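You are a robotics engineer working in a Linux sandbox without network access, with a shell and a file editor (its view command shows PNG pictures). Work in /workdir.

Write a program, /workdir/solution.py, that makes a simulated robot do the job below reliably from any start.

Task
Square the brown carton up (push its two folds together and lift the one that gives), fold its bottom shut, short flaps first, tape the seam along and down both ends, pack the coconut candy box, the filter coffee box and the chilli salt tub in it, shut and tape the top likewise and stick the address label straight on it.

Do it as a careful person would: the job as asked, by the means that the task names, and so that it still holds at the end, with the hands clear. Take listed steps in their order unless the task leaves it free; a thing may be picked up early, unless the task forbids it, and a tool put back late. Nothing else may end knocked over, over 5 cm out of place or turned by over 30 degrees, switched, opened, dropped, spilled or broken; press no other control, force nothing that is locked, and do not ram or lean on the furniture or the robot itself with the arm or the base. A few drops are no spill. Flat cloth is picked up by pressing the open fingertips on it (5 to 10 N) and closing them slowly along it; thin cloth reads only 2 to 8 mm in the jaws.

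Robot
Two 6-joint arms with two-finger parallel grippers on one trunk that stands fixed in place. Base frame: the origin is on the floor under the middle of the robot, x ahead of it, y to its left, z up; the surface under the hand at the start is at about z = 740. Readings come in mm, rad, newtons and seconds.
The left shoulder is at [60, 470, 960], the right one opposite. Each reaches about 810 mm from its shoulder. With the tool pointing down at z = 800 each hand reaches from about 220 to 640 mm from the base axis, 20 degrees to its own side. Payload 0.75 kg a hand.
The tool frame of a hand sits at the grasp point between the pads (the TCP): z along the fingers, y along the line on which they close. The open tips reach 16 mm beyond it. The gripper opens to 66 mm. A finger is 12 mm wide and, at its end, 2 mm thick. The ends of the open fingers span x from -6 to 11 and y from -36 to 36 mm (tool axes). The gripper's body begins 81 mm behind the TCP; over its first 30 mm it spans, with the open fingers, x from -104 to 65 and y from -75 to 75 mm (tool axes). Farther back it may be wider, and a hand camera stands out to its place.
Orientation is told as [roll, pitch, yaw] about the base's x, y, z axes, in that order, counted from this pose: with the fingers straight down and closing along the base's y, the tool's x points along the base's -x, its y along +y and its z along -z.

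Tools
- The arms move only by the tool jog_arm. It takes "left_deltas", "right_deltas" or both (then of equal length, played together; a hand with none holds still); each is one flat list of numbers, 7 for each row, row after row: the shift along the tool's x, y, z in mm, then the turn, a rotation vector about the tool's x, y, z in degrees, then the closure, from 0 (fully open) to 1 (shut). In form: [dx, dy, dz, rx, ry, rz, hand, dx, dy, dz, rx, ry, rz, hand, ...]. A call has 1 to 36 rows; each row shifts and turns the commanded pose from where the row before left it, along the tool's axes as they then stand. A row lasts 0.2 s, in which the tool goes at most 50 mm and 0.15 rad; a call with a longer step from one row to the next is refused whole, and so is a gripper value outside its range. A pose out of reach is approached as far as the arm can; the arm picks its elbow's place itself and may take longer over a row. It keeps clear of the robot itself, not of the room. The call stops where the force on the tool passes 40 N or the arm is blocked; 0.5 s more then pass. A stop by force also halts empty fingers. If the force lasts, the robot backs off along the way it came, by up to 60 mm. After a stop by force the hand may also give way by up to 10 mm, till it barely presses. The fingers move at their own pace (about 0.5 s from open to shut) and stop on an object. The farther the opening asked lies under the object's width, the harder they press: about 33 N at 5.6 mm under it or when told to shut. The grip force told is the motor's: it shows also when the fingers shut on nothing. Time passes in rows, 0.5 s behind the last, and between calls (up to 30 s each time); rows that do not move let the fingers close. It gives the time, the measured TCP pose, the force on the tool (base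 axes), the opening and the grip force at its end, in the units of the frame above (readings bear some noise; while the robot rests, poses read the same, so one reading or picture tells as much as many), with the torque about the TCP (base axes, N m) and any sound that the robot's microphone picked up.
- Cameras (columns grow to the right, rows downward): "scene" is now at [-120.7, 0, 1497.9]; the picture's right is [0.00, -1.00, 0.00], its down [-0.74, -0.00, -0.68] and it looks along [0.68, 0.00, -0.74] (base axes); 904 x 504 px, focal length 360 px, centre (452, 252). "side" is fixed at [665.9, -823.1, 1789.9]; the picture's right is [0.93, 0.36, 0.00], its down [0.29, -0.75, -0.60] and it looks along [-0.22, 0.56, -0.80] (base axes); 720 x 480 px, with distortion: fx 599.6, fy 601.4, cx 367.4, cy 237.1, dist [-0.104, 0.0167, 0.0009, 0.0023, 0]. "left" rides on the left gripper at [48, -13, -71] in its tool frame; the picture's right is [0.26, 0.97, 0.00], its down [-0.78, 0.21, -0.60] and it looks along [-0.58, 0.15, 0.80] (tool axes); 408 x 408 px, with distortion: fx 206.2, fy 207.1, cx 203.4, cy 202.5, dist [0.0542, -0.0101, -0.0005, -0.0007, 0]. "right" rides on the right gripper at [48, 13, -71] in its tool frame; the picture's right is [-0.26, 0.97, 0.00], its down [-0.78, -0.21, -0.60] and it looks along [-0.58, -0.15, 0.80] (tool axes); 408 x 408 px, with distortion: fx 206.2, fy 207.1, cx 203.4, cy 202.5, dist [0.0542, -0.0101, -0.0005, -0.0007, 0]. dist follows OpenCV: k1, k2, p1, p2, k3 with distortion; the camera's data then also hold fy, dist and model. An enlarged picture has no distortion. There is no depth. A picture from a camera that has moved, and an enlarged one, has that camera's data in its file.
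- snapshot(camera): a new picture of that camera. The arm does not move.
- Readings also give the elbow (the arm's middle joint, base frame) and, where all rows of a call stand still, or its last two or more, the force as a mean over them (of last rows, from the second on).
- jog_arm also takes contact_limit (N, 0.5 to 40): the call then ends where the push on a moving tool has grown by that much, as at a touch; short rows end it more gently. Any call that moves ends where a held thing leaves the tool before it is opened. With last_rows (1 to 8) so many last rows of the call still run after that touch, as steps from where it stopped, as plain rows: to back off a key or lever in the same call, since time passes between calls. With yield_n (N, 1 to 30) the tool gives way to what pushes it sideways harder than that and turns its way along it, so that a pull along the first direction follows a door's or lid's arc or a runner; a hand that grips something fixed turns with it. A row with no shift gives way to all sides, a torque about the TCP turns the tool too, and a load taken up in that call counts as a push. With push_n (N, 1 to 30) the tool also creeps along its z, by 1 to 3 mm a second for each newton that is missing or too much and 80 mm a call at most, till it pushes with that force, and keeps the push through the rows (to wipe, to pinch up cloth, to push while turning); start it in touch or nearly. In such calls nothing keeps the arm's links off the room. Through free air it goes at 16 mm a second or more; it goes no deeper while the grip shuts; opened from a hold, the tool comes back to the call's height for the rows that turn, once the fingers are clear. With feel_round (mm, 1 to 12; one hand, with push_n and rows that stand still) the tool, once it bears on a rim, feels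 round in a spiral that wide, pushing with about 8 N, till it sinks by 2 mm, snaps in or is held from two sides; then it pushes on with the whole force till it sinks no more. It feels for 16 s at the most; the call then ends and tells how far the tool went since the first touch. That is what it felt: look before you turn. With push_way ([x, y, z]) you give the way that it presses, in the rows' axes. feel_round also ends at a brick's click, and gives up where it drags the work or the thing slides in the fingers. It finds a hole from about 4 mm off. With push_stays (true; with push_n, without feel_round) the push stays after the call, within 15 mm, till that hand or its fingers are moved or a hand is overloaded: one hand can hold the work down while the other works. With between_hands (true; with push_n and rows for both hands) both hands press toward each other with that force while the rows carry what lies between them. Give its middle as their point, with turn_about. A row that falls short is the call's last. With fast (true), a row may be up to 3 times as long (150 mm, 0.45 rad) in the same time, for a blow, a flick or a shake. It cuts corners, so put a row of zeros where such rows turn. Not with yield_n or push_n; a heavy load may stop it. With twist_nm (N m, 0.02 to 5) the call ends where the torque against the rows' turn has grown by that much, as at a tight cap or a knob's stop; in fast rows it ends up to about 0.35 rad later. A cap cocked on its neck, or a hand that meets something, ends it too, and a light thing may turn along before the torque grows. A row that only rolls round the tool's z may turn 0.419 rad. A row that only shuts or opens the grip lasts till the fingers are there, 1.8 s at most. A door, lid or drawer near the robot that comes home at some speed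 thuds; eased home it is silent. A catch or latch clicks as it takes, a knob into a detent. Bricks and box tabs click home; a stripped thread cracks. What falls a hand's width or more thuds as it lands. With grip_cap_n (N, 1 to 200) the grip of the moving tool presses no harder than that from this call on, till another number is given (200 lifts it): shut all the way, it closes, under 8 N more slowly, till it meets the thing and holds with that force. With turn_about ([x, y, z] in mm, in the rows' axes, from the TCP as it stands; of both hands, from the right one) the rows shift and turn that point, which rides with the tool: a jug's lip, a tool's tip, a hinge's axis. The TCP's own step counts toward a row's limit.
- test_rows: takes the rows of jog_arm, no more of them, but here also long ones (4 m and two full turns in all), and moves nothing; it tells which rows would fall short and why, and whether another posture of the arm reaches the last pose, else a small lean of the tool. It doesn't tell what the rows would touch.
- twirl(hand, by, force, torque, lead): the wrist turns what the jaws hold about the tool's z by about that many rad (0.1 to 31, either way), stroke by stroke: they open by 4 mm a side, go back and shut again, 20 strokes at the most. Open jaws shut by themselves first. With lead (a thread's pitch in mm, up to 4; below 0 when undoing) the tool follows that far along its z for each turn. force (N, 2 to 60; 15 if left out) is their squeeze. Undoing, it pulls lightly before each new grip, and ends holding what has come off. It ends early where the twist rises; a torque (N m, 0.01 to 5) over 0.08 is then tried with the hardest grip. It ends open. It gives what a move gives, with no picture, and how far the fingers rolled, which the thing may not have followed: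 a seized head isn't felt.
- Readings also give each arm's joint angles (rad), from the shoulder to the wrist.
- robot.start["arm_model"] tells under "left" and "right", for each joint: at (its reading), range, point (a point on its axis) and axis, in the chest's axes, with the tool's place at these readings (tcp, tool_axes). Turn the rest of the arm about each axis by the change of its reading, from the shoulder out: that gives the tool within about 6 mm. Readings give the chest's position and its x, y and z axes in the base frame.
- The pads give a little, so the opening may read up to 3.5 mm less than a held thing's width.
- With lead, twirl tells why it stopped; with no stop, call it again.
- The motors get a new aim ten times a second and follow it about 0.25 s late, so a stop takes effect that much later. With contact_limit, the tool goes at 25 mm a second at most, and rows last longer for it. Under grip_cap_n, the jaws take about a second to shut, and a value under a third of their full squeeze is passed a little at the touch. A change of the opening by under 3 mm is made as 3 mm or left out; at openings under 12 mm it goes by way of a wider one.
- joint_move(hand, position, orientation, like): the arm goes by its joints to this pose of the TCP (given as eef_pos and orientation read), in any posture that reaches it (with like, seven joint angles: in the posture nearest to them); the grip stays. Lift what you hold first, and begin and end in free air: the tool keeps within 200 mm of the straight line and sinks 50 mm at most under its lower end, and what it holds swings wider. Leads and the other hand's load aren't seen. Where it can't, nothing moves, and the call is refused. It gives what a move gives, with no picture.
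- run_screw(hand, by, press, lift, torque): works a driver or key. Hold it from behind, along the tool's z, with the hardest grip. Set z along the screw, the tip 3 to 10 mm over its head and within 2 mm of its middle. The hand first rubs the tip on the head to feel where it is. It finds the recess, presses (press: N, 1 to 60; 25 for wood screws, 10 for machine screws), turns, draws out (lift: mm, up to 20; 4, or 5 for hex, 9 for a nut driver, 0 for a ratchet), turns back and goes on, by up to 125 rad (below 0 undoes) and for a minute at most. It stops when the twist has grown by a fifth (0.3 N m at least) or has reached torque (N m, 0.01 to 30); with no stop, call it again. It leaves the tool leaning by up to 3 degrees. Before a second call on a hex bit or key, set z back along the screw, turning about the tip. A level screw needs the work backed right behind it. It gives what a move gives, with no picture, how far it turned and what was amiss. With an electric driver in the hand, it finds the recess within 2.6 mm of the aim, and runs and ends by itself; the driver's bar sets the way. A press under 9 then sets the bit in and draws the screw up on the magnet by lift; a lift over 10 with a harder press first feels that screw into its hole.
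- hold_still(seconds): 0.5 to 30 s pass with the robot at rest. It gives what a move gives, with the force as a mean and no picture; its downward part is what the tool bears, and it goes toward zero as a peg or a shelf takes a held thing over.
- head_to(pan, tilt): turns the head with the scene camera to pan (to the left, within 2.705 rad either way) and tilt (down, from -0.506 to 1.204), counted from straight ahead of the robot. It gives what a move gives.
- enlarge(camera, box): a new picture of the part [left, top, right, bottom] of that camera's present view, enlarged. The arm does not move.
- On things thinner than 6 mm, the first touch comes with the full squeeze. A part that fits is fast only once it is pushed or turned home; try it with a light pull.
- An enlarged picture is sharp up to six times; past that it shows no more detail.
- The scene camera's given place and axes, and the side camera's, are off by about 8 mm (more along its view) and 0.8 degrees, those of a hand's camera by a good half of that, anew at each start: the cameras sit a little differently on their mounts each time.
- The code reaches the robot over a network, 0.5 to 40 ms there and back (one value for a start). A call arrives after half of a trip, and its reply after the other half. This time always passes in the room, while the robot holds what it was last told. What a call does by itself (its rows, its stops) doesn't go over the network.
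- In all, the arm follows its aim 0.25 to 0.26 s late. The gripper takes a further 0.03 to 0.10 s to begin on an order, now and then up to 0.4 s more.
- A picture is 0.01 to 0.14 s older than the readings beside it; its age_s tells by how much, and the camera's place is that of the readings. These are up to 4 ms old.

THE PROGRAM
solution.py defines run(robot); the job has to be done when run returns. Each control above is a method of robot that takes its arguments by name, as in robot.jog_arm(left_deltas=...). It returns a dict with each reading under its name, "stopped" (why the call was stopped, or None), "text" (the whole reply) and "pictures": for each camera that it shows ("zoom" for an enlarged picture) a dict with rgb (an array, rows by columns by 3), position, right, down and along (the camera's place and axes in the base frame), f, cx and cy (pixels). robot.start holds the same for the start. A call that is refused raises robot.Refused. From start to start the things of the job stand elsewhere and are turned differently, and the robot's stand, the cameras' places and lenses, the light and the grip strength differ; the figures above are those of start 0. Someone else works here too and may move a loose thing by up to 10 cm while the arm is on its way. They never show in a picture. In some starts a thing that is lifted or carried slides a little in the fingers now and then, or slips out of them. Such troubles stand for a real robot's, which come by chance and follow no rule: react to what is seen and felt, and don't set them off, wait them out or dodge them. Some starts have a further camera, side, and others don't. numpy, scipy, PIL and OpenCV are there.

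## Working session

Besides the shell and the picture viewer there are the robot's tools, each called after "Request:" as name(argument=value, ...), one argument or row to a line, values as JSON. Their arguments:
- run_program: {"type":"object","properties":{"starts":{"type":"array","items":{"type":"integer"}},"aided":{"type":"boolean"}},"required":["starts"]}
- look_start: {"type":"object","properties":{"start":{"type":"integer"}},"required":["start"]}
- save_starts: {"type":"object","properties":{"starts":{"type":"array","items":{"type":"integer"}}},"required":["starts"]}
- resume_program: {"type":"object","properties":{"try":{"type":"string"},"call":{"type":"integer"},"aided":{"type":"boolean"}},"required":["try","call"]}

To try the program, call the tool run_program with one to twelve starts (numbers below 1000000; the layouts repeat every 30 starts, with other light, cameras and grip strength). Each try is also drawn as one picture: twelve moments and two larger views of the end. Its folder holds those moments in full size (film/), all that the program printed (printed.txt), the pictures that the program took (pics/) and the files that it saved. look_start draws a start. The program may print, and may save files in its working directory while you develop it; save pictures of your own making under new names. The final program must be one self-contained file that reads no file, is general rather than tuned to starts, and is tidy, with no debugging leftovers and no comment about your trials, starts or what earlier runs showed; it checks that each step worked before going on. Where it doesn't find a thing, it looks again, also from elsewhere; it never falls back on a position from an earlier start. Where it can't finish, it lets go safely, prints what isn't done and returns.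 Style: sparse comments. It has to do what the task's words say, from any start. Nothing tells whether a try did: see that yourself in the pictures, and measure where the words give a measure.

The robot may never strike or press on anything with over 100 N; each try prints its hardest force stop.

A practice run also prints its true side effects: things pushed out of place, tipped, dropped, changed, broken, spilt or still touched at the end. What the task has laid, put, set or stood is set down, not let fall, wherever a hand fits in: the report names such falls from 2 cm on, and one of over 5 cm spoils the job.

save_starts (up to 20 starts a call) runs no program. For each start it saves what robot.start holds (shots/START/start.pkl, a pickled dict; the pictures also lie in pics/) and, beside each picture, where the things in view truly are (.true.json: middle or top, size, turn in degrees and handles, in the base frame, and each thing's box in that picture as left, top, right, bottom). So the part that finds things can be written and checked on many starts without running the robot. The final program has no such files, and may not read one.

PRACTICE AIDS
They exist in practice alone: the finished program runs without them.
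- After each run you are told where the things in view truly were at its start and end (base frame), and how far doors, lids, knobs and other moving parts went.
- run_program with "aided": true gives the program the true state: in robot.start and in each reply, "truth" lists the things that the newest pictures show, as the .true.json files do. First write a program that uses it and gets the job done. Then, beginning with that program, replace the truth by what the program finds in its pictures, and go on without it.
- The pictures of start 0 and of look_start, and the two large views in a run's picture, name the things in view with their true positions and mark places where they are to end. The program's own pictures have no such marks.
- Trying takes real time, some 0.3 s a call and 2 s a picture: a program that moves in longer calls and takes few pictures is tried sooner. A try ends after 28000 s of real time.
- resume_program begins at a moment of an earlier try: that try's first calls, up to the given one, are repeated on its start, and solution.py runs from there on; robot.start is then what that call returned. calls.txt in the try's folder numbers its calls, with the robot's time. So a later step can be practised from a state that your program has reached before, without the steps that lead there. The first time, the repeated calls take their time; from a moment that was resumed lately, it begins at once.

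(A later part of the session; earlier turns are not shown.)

```bash
cd /workdir; cat > tab.py <<'E'
import pickle, json, numpy as np
for s in range(30):
    d=pickle.load(open(f'shots/{s}/start.pkl','rb'))
    T={}
    for c in d['pictures']:
        for x in json.load(open(f'shots/{s}/pics/000_{c}.true.json'))['things']: T[x['name']]=x
    f=lambda n:(' '.join('%d'%v for v in T[n]['centre'])+' y%d'%T[n]['yaw']) if n in T else '-'
    sc=d['pictures']['scene']
    L=T.get('brown carton left wall'); B=T.get('brown carton back wall')
    print(s,'C',f('brown carton'),L['now'],L['pivot'],B['pivot'],'|cand',f('coconut candy box'),'|cof',f('filter coffee box'),'|tub',f('chilli salt tub'),'|lab',f('address label'),'side' in d['pictures'])
print(set(T))
E
python3 tab.py
cat > solution.py <<'E'
import numpy as np
from PIL import Image
def run(robot):
    print(robot.start.keys())
    for t in robot.start.get('truth',[]): print(t)
    # raise both hands a little and swing them out
    r=robot.jog_arm(left_deltas=[10,40,-10,0,0,0,0]*6, right_deltas=[10,-45,-20,0,0,0,0]*7 and [10,-45,-20,0,0,0,0]*6)
    print(r['text'])
    r=robot.snapshot(camera='scene')
    r=robot.enlarge(camera='scene',box=[425,120,595,250])
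    r=robot.enlarge(camera='scene',box=[425,120,510,190])
    r=robot.enlarge(camera='scene',box=[500,120,595,190])
    r=robot.enlarge(camera='scene',box=[425,175,510,245])
    r=robot.enlarge(camera='scene',box=[500,175,595,245])
    print(r['text'], {k:v for k,v in r['pictures']['zoom'].items() if k!='rgb'}, r['pictures']['zoom']['rgb'].shape)
    r=robot.enlarge(camera='scene',box=[600,230,740,340])
    r=robot.enlarge(camera='side',box=[210,350,410,450])
    r=robot.enlarge(camera='side',box=[410,120,500,215])
    r=robot.enlarge(camera='scene',box=[365,230,445,300])
    r=robot.enlarge(camera='side',box=[295,190,470,375])
E
```

```text
0 C 382 -109 742 y-57 2.0 [409.0, -151.0, 749.0] [527.0, -337.0, 749.0] |cand 323 93 757 y1 |cof 441 300 760 y-16 |tub 332 209 763 y-111 |lab 472 144 815 y-115 True
1 C 400 -120 742 y-90 2.0 [400.0, -170.0, 749.0] [400.0, -390.0, 749.0] |cand 414 44 757 y-22 |cof 310 145 760 y0 |tub 352 266 763 y110 |lab 505 160 815 y-90 True
2 C 408 -171 742 y-75 2.0 [421.0, -219.0, 749.0] [477.0, -432.0, 749.0] |cand 336 39 757 y159 |cof 336 148 760 y-160 |tub 367 297 763 y79 |lab 566 101 815 y-111 True
3 C 445 -114 742 y-63 2.0 [468.0, -158.0, 749.0] [567.0, -355.0, 749.0] |cand 481 100 757 y166 |cof 428 319 760 y-73 |tub 354 140 763 y-51 |lab 552 235 815 y-103 True
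4 C 392 -100 742 y-73 2.0 [407.0, -148.0, 749.0] [471.0, -358.0, 749.0] |cand 481 194 757 y91 |cof 352 166 760 y-31 |tub 423 313 763 y-132 |lab 592 202 815 y-71 True
5 C 465 -88 742 y-93 2.0 [463.0, -137.0, 749.0] [451.0, -357.0, 749.0] |cand 389 104 757 y87 |cof 293 67 760 y53 |tub 404 270 763 y-19 |lab 520 193 815 y-67 True
6 C 414 -124 742 y-86 2.0 [418.0, -173.0, 749.0] [435.0, -393.0, 749.0] |cand 400 140 757 y-155 |cof 381 258 760 y-21 |tub 461 395 763 y-92 |lab 582 250 815 y-78 True
7 C 347 -118 742 y-95 2.0 [343.0, -167.0, 749.0] [324.0, -386.0, 749.0] |cand 360 52 757 y-9 |cof 318 148 760 y-3 |tub 326 280 763 y38 |lab 495 152 815 y-95 True
8 C - 2.0 [450.0, -120.0, 749.0] [450.0, -340.0, 749.0] |cand 340 183 757 y-98 |cof 407 370 760 y150 |tub 477 95 763 y-31 |lab 555 210 815 y-90 True
9 C 423 -154 742 y-73 2.0 [438.0, -202.0, 749.0] [502.0, -413.0, 749.0] |cand 386 131 757 y-12 |cof 393 253 760 y-83 |tub 314 228 763 y-176 |lab 526 140 815 y-73 True
10 C 450 -70 742 y-90 2.0 [450.0, -120.0, 749.0] [450.0, -340.0, 749.0] |cand 433 153 757 y78 |cof 309 340 760 y-100 |tub 482 348 763 y55 |lab 555 210 815 y-90 True
11 C 447 -99 742 y-83 2.0 [453.0, -148.0, 749.0] [480.0, -366.0, 749.0] |cand 392 90 757 y-6 |cof 498 270 760 y-174 |tub 526 96 763 y-132 |lab 658 167 815 y-79 True
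12 C 400 -120 742 y-90 2.0 [400.0, -170.0, 749.0] [400.0, -390.0, 749.0] |cand 320 60 757 y0 |cof 437 260 760 y0 |tub 282 302 763 y103 |lab 505 160 815 y-90 True
13 C 317 -172 742 y-91 2.0 [316.0, -222.0, 749.0] [312.0, -442.0, 749.0] |cand 488 19 757 y-22 |cof 253 222 760 y152 |tub 305 68 763 y34 |lab 471 181 815 y-80 True
14 C 400 -70 742 y-90 2.0 [400.0, -120.0, 749.0] [400.0, -340.0, 749.0] |cand 340 151 757 y-47 |cof 300 336 760 y100 |tub 428 280 763 y5 |lab 505 210 815 y-90 True
15 C 453 -127 742 y-95 2.0 [449.0, -177.0, 749.0] [432.0, -396.0, 749.0] |cand 371 88 757 y-156 |cof 424 221 760 y-11 |tub 514 58 763 y10 |lab 622 110 815 y-91 True
16 C 450 -120 742 y-90 2.0 [450.0, -170.0, 749.0] [450.0, -390.0, 749.0] |cand 414 209 757 y0 |cof 431 281 760 y179 |tub 314 302 763 y32 |lab 555 160 815 y-90 True
17 C 408 -176 742 y-78 2.0 [419.0, -225.0, 749.0] [464.0, -440.0, 749.0] |cand 555 61 757 y-11 |cof 400 81 760 y79 |tub 388 233 763 y100 |lab 572 192 815 y-102 True
18 C 450 -20 742 y-90 2.0 [450.0, -70.0, 749.0] [450.0, -290.0, 749.0] |cand 326 271 757 y-58 |cof 436 320 760 y79 |tub 445 226 763 y-90 |lab 555 260 815 y-90 True
19 C 357 -113 742 y-100 2.0 [349.0, -162.0, 749.0] [312.0, -379.0, 749.0] |cand 553 45 757 y-179 |cof 340 293 760 y-140 |tub 398 83 763 y-168 |lab 559 162 815 y-78 True
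20 C 354 -7 742 y-80 2.0 [363.0, -56.0, 749.0] [402.0, -273.0, 749.0] |cand 364 169 757 y8 |cof 436 292 760 y129 |tub 524 111 763 y138 |lab 643 207 815 y-98 True
21 C 450 -120 742 y-90 2.0 [450.0, -170.0, 749.0] [450.0, -390.0, 749.0] |cand 370 60 757 y0 |cof 360 145 760 y0 |tub 314 313 763 y159 |lab 555 160 815 y-90 True
22 C 450 -120 742 y-90 2.0 [450.0, -170.0, 749.0] [450.0, -390.0, 749.0] |cand 384 58 757 y0 |cof 560 37 760 y5 |tub 381 291 763 y-164 |lab 555 160 815 y-90 True
23 C 450 -70 742 y-90 2.0 [450.0, -120.0, 749.0] [450.0, -340.0, 749.0] |cand 398 339 757 y107 |cof 340 221 760 y6 |tub 476 118 763 y-91 |lab 555 210 815 y-90 True
24 C 436 -91 742 y-89 2.0 [437.0, -141.0, 749.0] [441.0, -361.0, 749.0] |cand 429 98 757 y16 |cof 434 245 760 y-141 |tub 316 316 763 y62 |lab 587 222 815 y-111 True
25 C 418 -112 742 y-106 2.0 [405.0, -160.0, 749.0] [345.0, -372.0, 749.0] |cand 314 84 757 y15 |cof 457 305 760 y-170 |tub 313 211 763 y-9 |lab 456 190 815 y-101 True
26 C - 2.0 [450.0, -170.0, 749.0] [450.0, -390.0, 749.0] |cand 573 41 757 y162 |cof 383 49 760 y-111 |tub 466 280 763 y131 |lab 555 160 815 y-90 True
27 C 351 -158 742 y-84 2.0 [356.0, -208.0, 749.0] [380.0, -426.0, 749.0] |cand 317 57 757 y-12 |cof 333 348 760 y-7 |tub 297 253 763 y-5 |lab 457 79 815 y-91 True
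28 C 366 -124 742 y-75 2.0 [378.0, -172.0, 749.0] [434.0, -385.0, 749.0] |cand 431 154 757 y10 |cof 427 369 760 y-156 |tub 576 68 763 y114 |lab 542 268 815 y-91 True
29 C 387 -74 742 y-76 2.0 [399.0, -123.0, 749.0] [452.0, -336.0, 749.0] |cand 374 114 757 y177 |cof 495 301 760 y-157 |tub 333 241 763 y-171 |lab 539 176 815 y-87 True
{'brown carton left top flap', 'brown carton back top flap', 'brown carton back bottom flap', 'label feeder', 'address label', 'coconut candy box', 'brown carton', 'filter coffee box', 'brown carton front top flap', 'brown carton left bottom flap', 'chilli salt tub', 'brown carton inside', 'brown carton left wall', 'brown carton back wall', 'brown carton front bottom flap'}
```

Request:
run_program(
  starts=[0],
  aided=true,
)

```text
start 0: the program crashed; ended at 0 s after 1 calls; force stops 0; side effects: none; picture: runs/003_start0/film.png
truly, at the start (base frame, mm): brown carton middle [382.0, -109.0, 742.0], turned -57.0 degrees; coconut candy box middle [323.0, 93.0, 757.0], turned 1.0 degrees; brown carton inside top [345.0, -133.0, 823.0], turned -57.0 degrees; filter coffee box middle [441.0, 300.0, 760.0], turned -16.0 degrees; chilli salt tub middle [332.0, 209.0, 763.0], turned -111.0 degrees; address label middle [472.0, 144.0, 815.0], turned -115.0 degrees; brown carton left wall middle [366.0, -84.0, 748.0], turned to 2.0 degrees (shut 90.0, open 0.0); brown carton left top flap middle [440.0, -37.0, 748.0], turned to 0.0 degrees (shut 90.0, open 0.0); brown carton left bottom flap middle [292.0, -131.0, 748.0], turned to 0.0 degrees (shut 90.0, open 0.0); brown carton front top flap middle [459.0, -60.0, 742.0], turned to 0.0 degrees (shut 90.0, open 0.0); brown carton front bottom flap middle [305.0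, -158.0, 742.0], turned to 0.0 degrees (shut 90.0, open 0.0); brown carton back wall middle [468.0, -244.0, 751.0], turned to 178.0 degrees (shut 90.0, open 0.0); brown carton back top flap middle [545.0, -195.0, 751.0], turned to 0.0 degrees (shut 90.0, open 0.0); brown carton back bottom flap middle [391.0, -293.0, 751.0], turned to 0.0 degrees (shut 90.0, open 0.0); brown carton right wall middle [484.0, -269.0, 745.0], turned to 2.0 degrees (shut 90.0, open 0.0); brown carton right top flap middle [558.0, -222.0, 745.0], turned to -0.0 degrees (shut 90.0, open 0.0)
truly, at the end (base frame, mm): brown carton middle [382.0, -109.0, 742.0], turned -57.0 degrees; coconut candy box middle [323.0, 93.0, 757.0], turned 1.0 degrees; brown carton inside top [345.0, -133.0, 823.0], turned -57.0 degrees; filter coffee box middle [441.0, 300.0, 760.0], turned -16.0 degrees; chilli salt tub middle [332.0, 209.0, 763.0], turned -111.0 degrees; address label middle [472.0, 144.0, 815.0], turned -115.0 degrees; brown carton left wall middle [366.0, -84.0, 748.0], turned to 2.0 degrees (shut 90.0, open 0.0); brown carton left top flap middle [440.0, -37.0, 748.0], turned to 0.0 degrees (shut 90.0, open 0.0); brown carton left bottom flap middle [292.0, -131.0, 748.0], turned to 0.0 degrees (shut 90.0, open 0.0); brown carton front top flap middle [459.0, -60.0, 742.0], turned to 0.0 degrees (shut 90.0, open 0.0); brown carton front bottom flap middle [305.0, -158.0, 742.0], turned to 0.0 degrees (shut 90.0, open 0.0); brown carton back wall middle [468.0, -244.0, 751.0], turned to 178.0 degrees (shut 90.0, open 0.0); brown carton back top flap middle [545.0, -195.0, 751.0], turned to 0.0 degrees (shut 90.0, open 0.0); brown carton back bottom flap middle [391.0, -293.0, 751.0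], turned to 0.0 degrees (shut 90.0, open 0.0); brown carton right wall middle [484.0, -269.0, 745.0], turned to 2.0 degrees (shut 90.0, open 0.0); brown carton right top flap middle [558.0, -222.0, 745.0], turned to -0.0 degrees (shut 90.0, open 0.0)
truly, parts that move: brown carton left wall turns from 90 (shut) to 0 (open) degrees: 2 at the start, 2 to 2 on the way, 2 at the end; brown carton left top flap turns from 90 (shut) to 0 (open) degrees: 0 at the start, 0 to 0 on the way, 0 at the end; brown carton left bottom flap turns from 90 (shut) to 0 (open) degrees: 0 at the start, 0 to 0 on the way, 0 at the end; brown carton front top flap turns from 90 (shut) to 0 (open) degrees: 0 at the start, 0 to 0 on the way, 0 at the end; brown carton front bottom flap turns from 90 (shut) to 0 (open) degrees: 0 at the start, 0 to 0 on the way, 0 at the end; brown carton back wall turns from 90 (shut) to 0 (open) degrees: 178 at the start, 178 to 178 on the way, 178 at the end; brown carton back top flap turns from 90 (shut) to 0 (open) degrees: 0 at the start, 0 to 0 on the way, 0 at the end; brown carton back bottom flap turns from 90 (shut) to 0 (open) degrees: 0 at the start, 0 to 0 on the way, 0 at the end
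.54, 0.84, -0.03], 'pivot': [405.0, -58.0, 748.0], 'now': 0.0, 'shut_open': [90.0, 0.0]}
{'name': 'brown carton left bottom flap', 'centre': [292.0, -131.0, 748.0], 'handles': [[279.0, -170.0, 749.0]], 'moves': 'turns', 'axis': [0.54, -0.84, 0.03], 'pivot': [327.0, -109.0, 748.0], 'now': 0.0, 'shut_open': [90.0, 0.0]}
{'name': 'brown carton front top flap', 'centre': [459.0, -60.0, 742.0], 'handles': [[486.0, -43.0, 742.0]], 'moves': 'turns', 'axis': [0.54, -0.84, 0.0], 'pivot': [425.0, -82.0, 742.0], 'now': 0.0, 'shut_open': [90.0, 0.0]}
{'name': 'brown carton front bottom flap', 'centre': [305.0, -158.0, 742.0], 'handles': [[259.0, -145.0, 742.0]], 'moves': 'turns', 'axis': [-0.54, 0.84, 0.0], 'pivot': [339.0, -136.0, 742.0], 'now': 0.0, 'shut_open': [90.0, 0.0]}
{'name': 'brown carton back wall', 'centre': [468.0, -244.0, 751.0], 'moves': 'turns', 'axis': [-0.84, -0.54, 0.0], 'pivot': [527.0, -337.0, 749.0], 'now': 178.0, 'shut_open': [90.0, 0.0]}
{'name': 'brown carton back top flap', 'centre': [545.0, -195.0, 751.0], 'handles': [[572.0, -177.0, 751.0]], 'moves': 'turns', 'axis': [-0.54, 0.84, 0.0], 'pivot': [511.0, -217.0, 751.0], 'now': 0.0, 'shut_open': [90.0, 0.0]}
{'name': 'brown carton back bottom flap', 'centre': [391.0, -293.0, 751.0], 'handles': [[383.0, -340.0, 751.0]], 'moves': 'turns', 'axis': [0.54, -0.84, 0.0], 'pivot': [425.0, -271.0, 751.0], 'now': 0.0, 'shut_open': [90.0, 0.0]}
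{'name': 'brown carton right wall', 'centre': [484.0, -269.0, 745.0], 'moves': 'turns', 'axis': [-0.84, -0.54, 0.0], 'pivot': [441.0, -202.0, 743.0], 'now': 2.0, 'shut_open': [90.0, 0.0]}
{'name': 'brown carton right top flap', 'centre': [558.0, -222.0, 745.0], 'handles': [[585.0, -205.0, 745.0]], 'moves': 'turns', 'axis': [0.54, -0.84, 0.03], 'pivot': [524.0, -244.0, 745.0], 'now': -0.0, 'shut_open': [90.0, 0.0]}
Traceback (most recent call last):
  File "solution.py", line 7, in run
    r=robot.jog_arm(left_deltas=[10,40,-10,0,0,0,0]*6, right_deltas=[10,-45,-20,0,0,0,0]*7 and [10,-45,-20,0,0,0,0]*6)
Refused: row 1 steps farther than a row can; nothing moved
```

```bash
cd /workdir; cat > solution.py <<'E'
import numpy as np
from PIL import Image
def run(robot):
    r=robot.jog_arm(left_deltas=[10,30,-10,0,0,0,0]*6, right_deltas=[10,-40,-20,0,0,0,0]*6)
    print(r['text'])
    r=robot.snapshot(camera='scene')
    r=robot.enlarge(camera='scene',box=[425,120,595,250])
    r=robot.enlarge(camera='scene',box=[425,120,510,190])
    r=robot.enlarge(camera='scene',box=[500,120,595,190])
    r=robot.enlarge(camera='scene',box=[425,175,510,245])
    r=robot.enlarge(camera='scene',box=[500,175,595,245])
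    print(r['text'], {k:v for k,v in r['pictures']['zoom'].items() if k!='rgb'}, r['pictures']['zoom']['rgb'].shape)
    r=robot.enlarge(camera='scene',box=[600,230,740,340])
    r=robot.enlarge(camera='side',box=[210,350,410,450])
    r=robot.enlarge(camera='side',box=[410,120,500,215])
    r=robot.enlarge(camera='scene',box=[365,230,445,300])
    r=robot.enlarge(camera='side',box=[295,190,470,375])
E
```

```text
(no output)
```

Request:
run_program(
  starts=[0],
)

```text
start 0: the program ran to its end; ended at 2 s after 12 calls; force stops 0; side effects: none; picture: runs/004_start0/film.png
truly, at the start (base frame, mm): brown carton middle [382.0, -109.0, 742.0], turned -57.0 degrees; coconut candy box middle [323.0, 93.0, 757.0], turned 1.0 degrees; brown carton inside top [345.0, -133.0, 823.0], turned -57.0 degrees; filter coffee box middle [441.0, 300.0, 760.0], turned -16.0 degrees; chilli salt tub middle [332.0, 209.0, 763.0], turned -111.0 degrees; address label middle [472.0, 144.0, 815.0], turned -115.0 degrees; brown carton left wall middle [366.0, -84.0, 748.0], turned to 2.0 degrees (shut 90.0, open 0.0); brown carton left top flap middle [440.0, -37.0, 748.0], turned to 0.0 degrees (shut 90.0, open 0.0); brown carton left bottom flap middle [292.0, -131.0, 748.0], turned to 0.0 degrees (shut 90.0, open 0.0); brown carton front top flap middle [459.0, -60.0, 742.0], turned to 0.0 degrees (shut 90.0, open 0.0); brown carton front bottom flap middle [305.0, -158.0, 742.0], turned to 0.0 degrees (shut 90.0, open 0.0); brown carton back wall middle [468.0, -244.0, 751.0], turned to 178.0 degrees (shut 90.0, open 0.0); brown carton back top flap middle [545.0, -195.0, 751.0], turned to 0.0 degrees (shut 90.0, open 0.0); brown carton back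 bottom flap middle [391.0, -293.0, 751.0], turned to 0.0 degrees (shut 90.0, open 0.0); brown carton right wall middle [484.0, -269.0, 745.0], turned to 2.0 degrees (shut 90.0, open 0.0); brown carton right top flap middle [558.0, -222.0, 745.0], turned to -0.0 degrees (shut 90.0, open 0.0)
truly, at the end (base frame, mm): brown carton middle [382.0, -109.0, 742.0], turned -57.0 degrees; coconut candy box middle [323.0, 93.0, 757.0], turned 1.0 degrees; brown carton inside top [345.0, -133.0, 823.0], turned -57.0 degrees; filter coffee box middle [441.0, 300.0, 760.0], turned -16.0 degrees; chilli salt tub middle [332.0, 209.0, 763.0], turned -111.0 degrees; address label middle [472.0, 144.0, 815.0], turned -115.0 degrees; brown carton back bottom flap middle [391.0, -293.0, 751.0], turned to 0.0 degrees (shut 90.0, open 0.0); red tape gun middle [423.0, -498.0, 769.0], turned 33.0 degrees; brown carton right bottom flap middle [411.0, -316.0, 745.0], turned to -0.0 degrees (shut 90.0, open 0.0); brown carton back wall middle [468.0, -244.0, 751.0], turned to 178.0 degrees (shut 90.0, open 0.0); brown carton right wall middle [484.0, -269.0, 745.0], turned to 2.0 degrees (shut 90.0, open 0.0); brown carton front bottom flap middle [305.0, -158.0, 742.0], turned to 0.0 degrees (shut 90.0, open 0.0); brown carton left bottom flap middle [292.0, -131.0, 748.0], turned to 0.0 degrees (shut 90.0, open 0.0); brown carton back top flap middle [545.0, -195.0, 751.0], turned to 0.0 degrees (shut 90.0, open 0.0); brown carton right top flap middle [558.0, -222.0, 745.0], turned to -0.0 degrees (shut 90.0, open 0.0)
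truly, parts that move: brown carton left wall turns from 90 (shut) to 0 (open) degrees: 2 at the start, 2 to 2 on the way, 2 at the end; brown carton left top flap turns from 90 (shut) to 0 (open) degrees: 0 at the start, 0 to 0 on the way, 0 at the end; brown carton left bottom flap turns from 90 (shut) to 0 (open) degrees: 0 at the start, 0 to 0 on the way, 0 at the end; brown carton front top flap turns from 90 (shut) to 0 (open) degrees: 0 at the start, 0 to 0 on the way, 0 at the end; brown carton front bottom flap turns from 90 (shut) to 0 (open) degrees: 0 at the start, 0 to 0 on the way, 0 at the end; brown carton back wall turns from 90 (shut) to 0 (open) degrees: 178 at the start, 178 to 178 on the way, 178 at the end; brown carton back top flap turns from 90 (shut) to 0 (open) degrees: 0 at the start, 0 to 0 on the way, 0 at the end; brown carton back bottom flap turns from 90 (shut) to 0 (open) degrees: 0 at the start, 0 to 0 on the way, 0 at the end
time: 1.8
left_eef_pos: [301.3, 389.0, 1100.7]
left_orientation: [0.004, 0.011, 0.0]
left_wrist_force: [5.6, -2.8, 3.2]
left_torque: [-0.01, -0.03, 0.14]
left_grip_width: 66.0
left_grip_force: 0.0
left_joint angles: [0.323, -0.33, 0.0, 1.777, 0.0, 1.707, 0.323]
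left_elbow: [21.0, 483.2, 1263.1]
right_eef_pos: [336.8, -368.5, 1097.4]
right_orientation: [-0.004, 0.016, 0.003]
right_wrist_force: [7.7, 2.7, 3.8]
right_torque: [0.1, -0.06, -0.1]
right_grip_width: 66.0
right_grip_force: 0.2
right_joint angles: [0.349, -0.197, 0.0, 1.663, 0.002, 1.691, 0.346]
right_elbow: [60.0, -469.8, 1266.1]
left joints allow a turn about the tool's z of: [3.316, -2.618]
right joints allow a turn about the tool's z of: [2.618, -3.316]
chest position: [0.1, -0.2, 960.0]
chest axes: [[1.0, 0.0, 0.0], [0.0, 1.0, 0.0], [0.0, 0.0, 1.0]]
head pan, tilt: [0.0, 0.829]
7.20 times; it has an f, cx and cy of its own {'position': array([-120.7,    0. , 1497.9]), 'right': array([ 6.e-04, -1.e+00,  0.e+00]), 'down': array([-7.370e-01, -4.000e-04, -6.759e-01]), 'along': array([ 6.759e-01,  4.000e-04, -7.370e-01]), 'f': 2590.0, 'cx': -235.6, 'cy': 554.4, 'age_s': 0.027} (504, 904, 3)
```

```bash
cd /workdir; ls -R runs/004_start0; cat runs/004_start0/calls.txt
```

```text
runs/004_start0:
calls.txt
film
film.png
pics
printed.txt
solution.py

runs/004_start0/film:
00_0s.png
01_0s.png
02_0s.png
03_2s.png
04_2s.png
05_2s.png
06_2s.png
07_2s.png
08_2s.png
09_2s.png
10_2s.png
11_2s.png

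runs/004_start0/pics:
000_left.json
000_left.png
000_right.json
000_right.png
000_scene.json
000_scene.png
000_side.json
000_side.png
002_scene.json
002_scene.png
003_zoom.json
003_zoom.png
004_zoom.json
004_zoom.png
005_zoom.json
005_zoom.png
006_zoom.json
006_zoom.png
007_zoom.json
007_zoom.png
008_zoom.json
008_zoom.png
009_zoom.json
009_zoom.png
010_zoom.json
010_zoom.png
011_zoom.json
011_zoom.png
012_zoom.json
012_zoom.png
1 1.8 s jog_arm
2 1.8 s snapshot
3 1.8 s enlarge
4 1.8 s enlarge
5 1.9 s enlarge
6 1.9 s enlarge
7 1.9 s enlarge
8 1.9 s enlarge
9 2.0 s enlarge
10 2.0 s enlarge
11 2.0 s enlarge
12 2.1 s enlarge
```

View /workdir/runs/004_start0/pics/003_zoom.png

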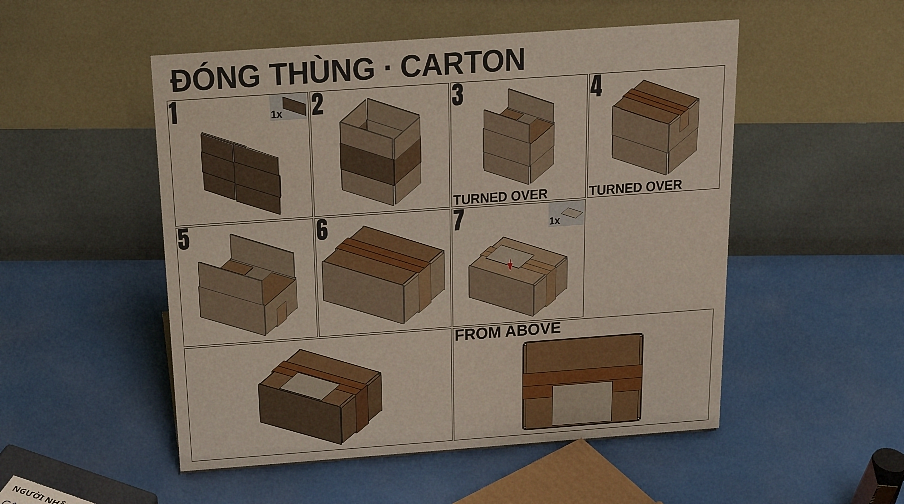

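View /workdir/runs/004_start0/pics/009_zoom.png

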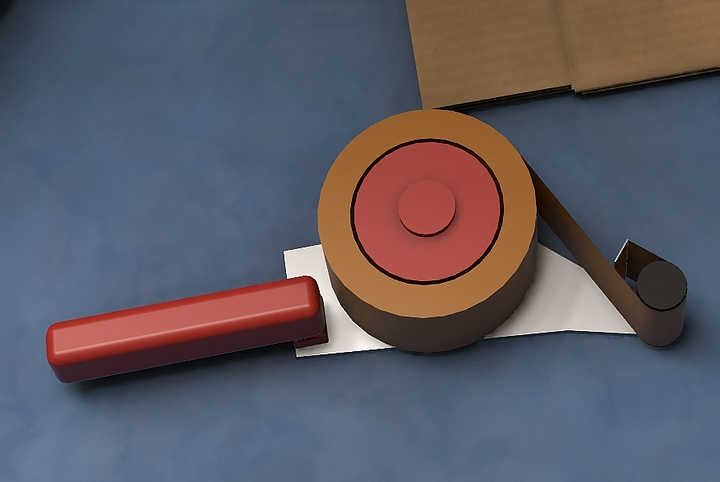

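View /workdir/runs/004_start0/pics/010_zoom.png

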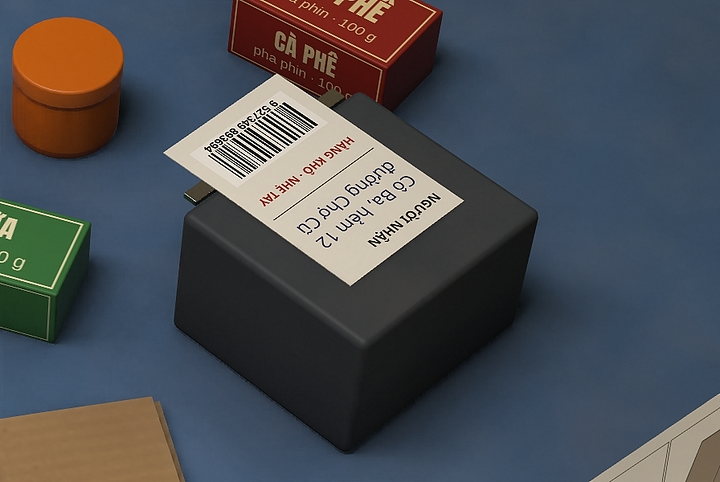

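View /workdir/runs/004_start0/film.png

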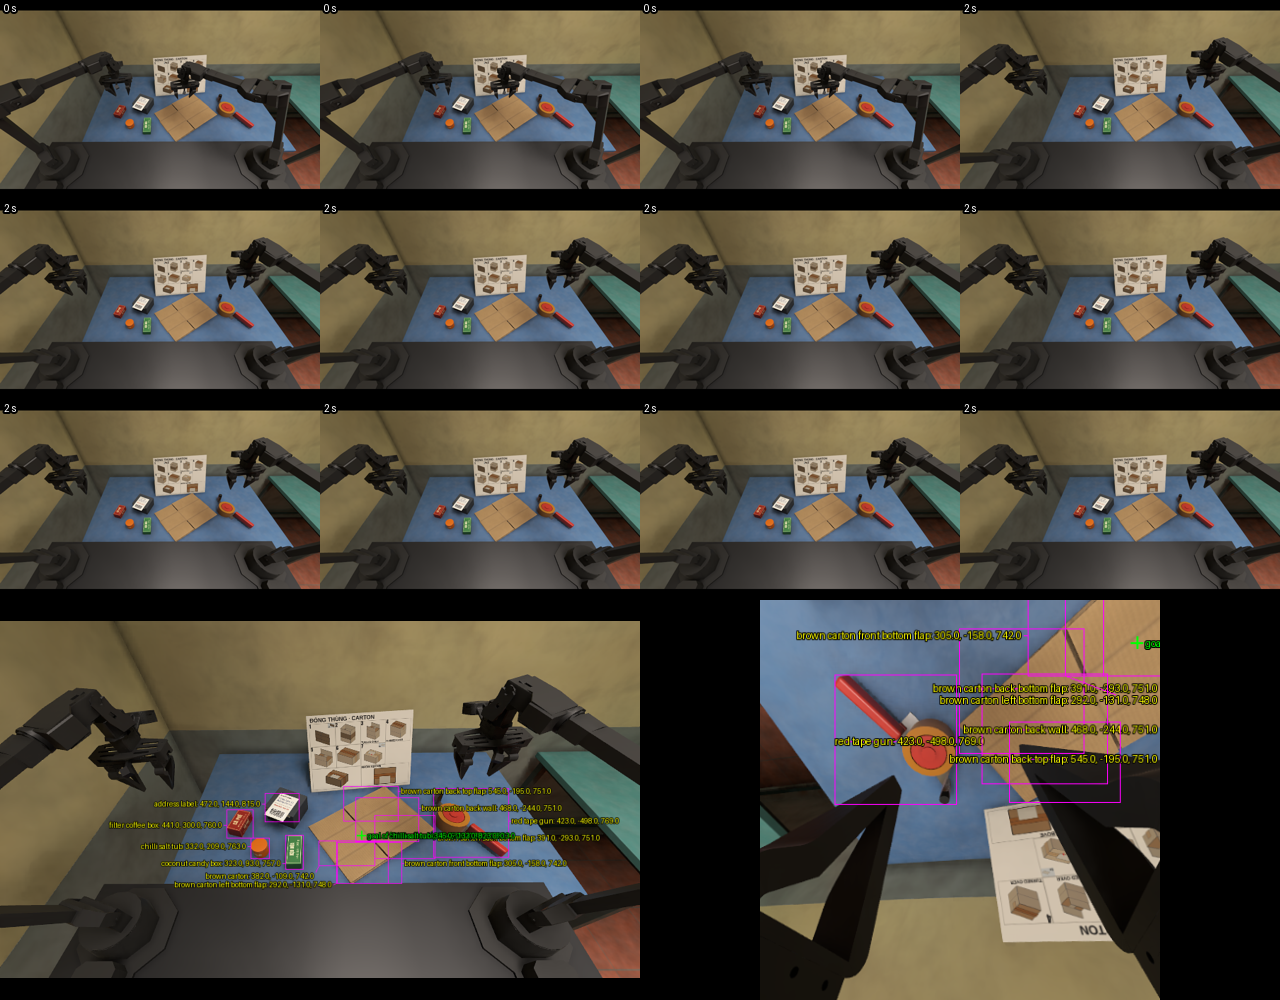

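```bash
mkdir -p /workdir/dev && cd /workdir
cat > dev/kin.py <<'E'
import numpy as np
from scipy.spatial.transform import Rotation as Rot
R0 = np.diag([-1., 1., -1.])
def unit(v):
    v = np.asarray(v, float); return v / np.linalg.norm(v)
def rv(v): return Rot.from_rotvec(np.asarray(v, float)).as_matrix()
def rlog(R): return Rot.from_matrix(R).as_rotvec()
def from_rpy(o): return Rot.from_euler('xyz', o).as_matrix() @ R0
def to_rpy(R): return Rot.from_matrix(R @ R0).as_euler('xyz')
E
python3 - <<'E'
import pickle, numpy as np, sys
sys.path.insert(0,'dev')
from kin import *
np.set_printoptions(precision=3,suppress=True)
for s in (0,1,5):
  d=pickle.load(open(f'shots/{s}/start.pkl','rb'))
  for side in ('left','right'):
    m=d['arm_model'][side]
    idx=[0,1,3,4,5,6]
    P=np.array(m['point'])[idx];A=np.array(m['axis'])[idx];at=np.array(m['at'])[idx]
    # zero configuration
    R=np.eye(3);t=np.zeros(3);P0=[];A0=[]
    for i in range(6):
        P0.append(R@P[i]+t);A0.append(R@A[i])
        Ri=rv(unit(A[i])*(-at[i])); t=R@(P[i]-Ri@P[i])+t; R=R@Ri
    print(side,np.array(P0).round(1).tolist(),np.array(A0).round(3).tolist(),(R@m['tcp']+t).round(1),(R@np.array(m['tool_axes']).T).T.round(3).tolist())
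E
```

```text
left [[60.0, 470.0, -48.0], [60.0, 470.0, 0.0], [119.5, 470.0, 300.0], [119.5, 470.0, 500.0], [119.4, 470.0, 600.0], [119.4, 470.0, 704.8]] [[0.0, 0.0, -1.0], [-0.0, 1.0, 0.0], [-0.0, 1.0, -0.0], [0.0, -0.0, -1.0], [-0.0, 1.0, -0.0], [0.0, -0.0, -1.0]] [119.3 470.  799.7] [[1.0, -0.001, 0.001], [0.001, 1.0, -0.0], [-0.001, 0.0, 1.0]]
right [[60.0, -470.0, -48.1], [60.0, -470.0, 0.0], [119.5, -470.0, 300.0], [119.5, -470.0, 500.0], [119.5, -470.0, 600.0], [119.5, -470.0, 704.8]] [[0.0, 0.0, 1.0], [-0.0, 1.0, 0.0], [-0.0, 1.0, 0.0], [0.0, 0.0, 1.0], [-0.0, 1.0, -0.0], [0.0, 0.0, 1.0]] [ 119.5 -470.   799.8] [[1.0, 0.001, 0.001], [-0.001, 1.0, -0.0], [-0.001, 0.0, 1.0]]
left [[60.0, 470.0, -48.0], [60.0, 470.0, 0.0], [119.5, 470.0, 300.0], [119.6, 470.1, 500.1], [119.6, 470.0, 600.1], [119.7, 470.0, 704.8]] [[0.0, 0.0, -1.0], [-0.0, 1.0, 0.0], [-0.0, 1.0, 0.0], [-0.0, 0.0, -1.0], [-0.0, 1.0, 0.0], [-0.0, 0.0, -1.0]] [119.6 470.  799.9] [[1.0, -0.001, 0.001], [0.001, 1.0, -0.0], [-0.001, -0.0, 1.0]]
right [[60.0, -470.0, -48.1], [60.0, -470.0, 0.0], [119.6, -470.0, 300.0], [119.7, -470.0, 500.1], [119.6, -470.0, 600.1], [119.6, -470.0, 704.9]] [[0.0, 0.0, 1.0], [0.0, 1.0, 0.0], [0.0, 1.0, -0.0], [0.0, 0.0, 1.0], [0.0, 1.0, -0.0], [0.0, 0.0, 1.0]] [ 119.5 -470.1  799.8] [[1.0, 0.001, 0.001], [-0.001, 1.0, -0.0], [-0.001, 0.0, 1.0]]
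left [[60.0, 470.0, -48.0], [60.0, 470.0, 0.0], [119.6, 470.0, 300.0], [119.6, 470.0, 499.9], [119.5, 470.0, 599.9], [119.5, 470.0, 704.8]] [[0.0, 0.0, -1.0], [0.0, 1.0, 0.0], [0.0, 1.0, 0.0], [-0.0, 0.0, -1.0], [-0.0, 1.0, -0.0], [-0.0, -0.0, -1.0]] [119.4 470.  799.7] [[1.0, -0.001, 0.001], [0.001, 1.0, -0.0], [-0.001, 0.0, 1.0]]
right [[60.0, -470.0, -48.0], [60.0, -470.0, -0.0], [119.5, -470.0, 300.0], [119.6, -470.0, 500.0], [119.5, -470.0, 600.0], [119.5, -470.0, 704.8]] [[0.0, 0.0, 1.0], [-0.0, 1.0, 0.0], [-0.0, 1.0, -0.0], [0.0, -0.0, 1.0], [0.0, 1.0, 0.0], [-0.0, -0.0, 1.0]] [ 119.3 -470.   799.7] [[1.0, 0.001, 0.001], [-0.001, 1.0, 0.0], [-0.001, -0.0, 1.0]]
```

```bash
cd /workdir && cat > dev/kin.py <<'E'
import math
import numpy as np
import cv2
from scipy.spatial.transform import Rotation as Rot
np.set_printoptions(precision=2, suppress=True, linewidth=200)
R0 = np.diag([-1., 1., -1.])
X, Y, Z = np.eye(3)
D = math.pi / 180
def V(*a): return np.array(a, float)
def unit(v):
    v = np.asarray(v, float); return v / np.linalg.norm(v)
def rv(v): return cv2.Rodrigues(np.asarray(v, float).reshape(3, 1))[0]
def rlog(R): return Rot.from_matrix(R).as_rotvec()
def Rx(a): return rv(X * a)
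def Ry(a): return rv(Y * a)
def Rz(a): return rv(Z * a)
def from_rpy(o): return Rot.from_euler('xyz', o).as_matrix() @ R0
def to_rpy(R): return Rot.from_matrix(R @ R0).as_euler('xyz')
def frame(z, y=None, x=None):
    z = unit(z)
    if y is not None:
        x = unit(np.cross(y, z))
    else:
        x = unit(x - z * np.dot(x, z))
    return np.column_stack([x, np.cross(z, x), z])
SH = {'left': V(60, 470, 960), 'right': V(60, -470, 960)}
SG = {'left': V(-1, 1, 1, -1, 1, -1), 'right': np.ones(6)}
LO = V(-3.054, -1.815, 0.035, -3.054, -1.832, -3.054)
HI = V(3.054, 1.221, 3.106, 3.054, 2.199, 3.054)
UP = V(59.55, 0, 300); LU = np.linalg.norm(UP); AU = math.atan2(UP[0], UP[2])
def fk(side, g, full=False):
    R = Rz(g[0]) @ Ry(g[1]); e = SH[side] + R @ UP
    R = R @ Ry(g[2]); w = e + R[:, 2] * 300
    R = R @ Rz(g[3]) @ Ry(g[4]) @ Rz(g[5]); p = w + R[:, 2] * 200
    return (p, R, e, w) if full else (p, R)
def ik(side, p, R):
    """both wrist branches; empty if out of reach"""
    w = p - R[:, 2] * 200 - SH[side]
    r, d = math.hypot(w[0], w[1]), np.linalg.norm(w)
    c = (d * d - LU * LU - 9e4) / (600 * LU)
    if abs(c) > 1: return []
    b = math.acos(c)
    g1 = math.atan2(w[1], w[0])
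    g2 = math.atan2(r, w[2]) - math.atan2(300 * math.sin(b), LU + 300 * c) - AU
    g3 = b + AU
    M = (Rz(g1) @ Ry(g2 + g3)).T @ R
    g5 = math.acos(max(-1, min(1, M[2, 2])))
    out = []
    for s in (1, -1):
        out.append(V(g1, g2, g3, math.atan2(s * M[1, 2], s * M[0, 2]), s * g5, math.atan2(s * M[2, 1], -s * M[2, 0])))
    return out
def ik_near(side, p, R, g):
    s = ik(side, p, R)
    return min(s, key=lambda q: np.abs(q - g).sum()) if s else None
E
cat > dev/bot.py <<'E'
import json, time
from PIL import Image
class Bot:
    def __init__(s, robot):
        s.r = robot; s.n = 0; s.T = {}
        s.p, s.R, s.F, s.g, s.w, s.tq = {}, {}, {}, {}, {}, {}
        s.take(robot.start)
        s.cp = dict(s.p); s.cR = dict(s.R)
        s.grip = {h: (0. if s.w[h] > 60 else 1.) for h in SH}
    def take(s, r):
        s.last = r
        if r.get('truth'):
            for t in r['truth']: s.T[t['name'].replace('brown carton ', '')] = t
        if 'left_eef_pos' not in r: return r
        s.t = r['time']
        for h in SH:
            s.p[h] = V(*r[h + '_eef_pos']); s.R[h] = from_rpy(r[h + '_orientation'])
            s.F[h] = V(*r[h + '_wrist_force']); s.w[h] = r[h + '_grip_width']; s.tq[h] = V(*r[h + '_torque'])
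            s.g[h] = np.delete(V(*r[h + '_joint angles']), 2) * SG[h]
        return r
    def call(s, name, **k):
        s.n += 1
        return s.take(getattr(s.r, name)(**k))
    def sync(s, h):
        s.cp[h] = s.p[h].copy(); s.cR[h] = s.R[h].copy()
    def show(s, tag='', hands=('left', 'right')):
        print(f'#{s.n} t={s.t:.1f} {tag}', 'STOP ' + str(s.last.get('stopped')) if s.last.get('stopped') else '')
        for h in hands:
            print('   ', h[0], 'p', s.p[h].round(1), 'p-c', (s.p[h] - s.cp[h]).round(1), 'dR', (rlog(s.R[h] @ s.cR[h].T) / D).round(1), 'F', s.F[h].round(1), 'w', s.w[h], 'g', s.g[h])
    def move(s, left=None, right=None, v=40, wv=0.14, hold=0, **kw):
        """each: list of (p, R, grip); None keeps"""
        ways = {h: w for h, w in (('left', left), ('right', right)) if w is not None}
        for h in ways:
            if isinstance(ways[h], tuple): ways[h] = [ways[h]]
        cur = {h: (s.cp[h], s.cR[h], s.grip[h]) for h in ways}
        pts = {h: [] for h in ways}
        for i in range(len(next(iter(ways.values())))):
            nx = {}
            for h in ways:
                w = tuple(ways[h][i]) + (None,) * 3
                nx[h] = tuple(cur[h][k] if w[k] is None else w[k] for k in range(3))
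            n = max(1, max(math.ceil(max(np.linalg.norm(nx[h][0] - cur[h][0]) / v, np.linalg.norm(rlog(cur[h][1].T @ nx[h][1])) / wv) - 1e-6) for h in ways))
            for h in ways:
                a, b = cur[h], nx[h]; w = rlog(a[1].T @ b[1])
                for k in range(1, n + 1):
                    pts[h].append((a[0] + (b[0] - a[0]) * k / n, a[1] @ rv(w * k / n), b[2]))
            cur = nx
        for h in ways: pts[h] += [pts[h][-1]] * hold
        N = len(next(iter(pts.values())))
        for i in range(0, N, 36):
            arg = {}
            for h in ways:
                rows = []
                for p, R, g in pts[h][i:i + 36]:
                    rows += list(s.cR[h].T @ (p - s.cp[h])) + list(rlog(s.cR[h].T @ R) / D) + [g]
                    s.cp[h], s.cR[h], s.grip[h] = p, R, g
                arg[h + '_deltas'] = [float(x) for x in rows]
            r = s.call('jog_arm', **arg, **kw)
            if r['stopped']:
                print('STOPPED', s.n, r['stopped'])
                for h in ways: s.sync(h)
                return r
        return r
    def jmove(s, h, p, R, like=None):
        k = {}
        if like is not None: k['like'] = [float(x) for x in np.insert(like * SG[h], 2, 0)]
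        r = s.call('joint_move', hand=h, position=[float(x) for x in p], orientation=[float(x) for x in to_rpy(R)], **k)
        s.cp[h], s.cR[h] = V(*p), R
        return r
    def snap(s, cam='scene'):
        r = s.call('snapshot', camera=cam); return r['pictures'][cam]
    def zoom(s, cam, P, size, name=None):
        c = s.r.start['pictures'].get(cam) or s.cams[cam]
        u = proj(c, P); d = np.dot(P - c['position'], c['along']); h = c['f'] * size / d / 2
        H, W = c['rgb'].shape[:2]
        a = h * W / H
        box = [max(0, u[0] - a), max(0, u[1] - h), min(W, u[0] + a), min(H, u[1] + h)]
        r = s.call('enlarge', camera=cam, box=[int(x) for x in box])
        z = r['pictures']['zoom']
        if name: Image.fromarray(z['rgb']).save(f'{name}.png')
        return z
    def cams_init(s):
        s.cams = {c: s.snap(c) for c in ('scene', 'side') if c not in s.r.start.get('pictures', {})}
        if 'pictures' not in s.r.start: s.r.start['pictures'] = {}
    def angles(s):
        print('   ang', ' '.join(f"{''.join(w[0] for w in k.split())}={t['now']:.0f}" for k, t in sorted(s.T.items()) if 'now' in t), '| C', s.T['brown carton']['centre'] if 'brown carton' in s.T else None, {k: s.T['brown carton'][k] for k in ('yaw', 'tilt')} if 'brown carton' in s.T else None)
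def proj(c, P):
    d = np.asarray(P, float) - c['position']
    x, y, z = d @ c['right'], d @ c['down'], d @ c['along']
    x, y = x / z, y / z
    if 'dist' in c:
        k = c['dist']; r2 = x * x + y * y; f = 1 + k[0] * r2 + k[1] * r2 * r2
        x, y = x * f + 2 * k[2] * x * y + k[3] * (r2 + 2 * x * x), y * f + k[2] * (r2 + 2 * y * y) + 2 * k[3] * x * y
    return np.stack([c['cx'] + c['f'] * x, c['cy'] + c.get('fy', c['f']) * y], -1)
E
cat > mk.sh <<'E'
#!/bin/bash
cat dev/kin.py dev/bot.py "$@" > solution.py
python3 -c "import ast;ast.parse(open('solution.py').read())"
E
chmod +x mk.sh
cat > dev/e1.py <<'E'
def run(robot):
    import os
    print(os.getcwd())
    b = Bot(robot); b.cams_init(); t0=time.time()
    b.move(left=(V(350,400,1050),R0), right=(V(400,-400,950),R0)); b.show('out')
    for i in range(3):
        b.move(right=(None,)); b.show('zero',['right'])
    for d in (V(0,0,-50),V(0,0,5),V(0,0,5),V(0,0,5),V(5,0,0),V(5,0,0),V(-10,0,0),V(0,5,0),V(0,5,0),V(0,-10,0)):
        b.move(right=(b.cp['right']+d,)); b.show(str(d),['right'])
    print(time.time()-t0)
    b.move(right=(V(450,-250,900),frame(Y,y=X)@Rz(math.pi)*1 if 0 else Rx(60*D)@R0)); b.show()
    b.zoom('scene',b.p['right']-b.R['right'][:,2]*60,260,'g1'); b.zoom('side',b.p['right']-b.R['right'][:,2]*60,260,'g2')
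    b.move(right=(None,Rx(60*D)@R0@Rz(90*D),1),hold=2); b.show()
    b.zoom('scene',b.p['right']-b.R['right'][:,2]*60,260,'g3'); b.zoom('side',b.p['right']-b.R['right'][:,2]*60,260,'g4')
    b.move(right=(V(300,-620,900),R0,1)); b.show()
    r=b.move(right=(V(300,-620,720),R0,1),contact_limit=6); print(r['text']); b.show('touch',['right'])
    for i in range(2):
        b.move(right=(None,)); b.show('zero',['right'])
    b.move(right=(b.cp['right']+Z*30,)); b.show('up',['right'])
    print(time.time()-t0)
E
./mk.sh dev/e1.py
```

```text
(no output)
```

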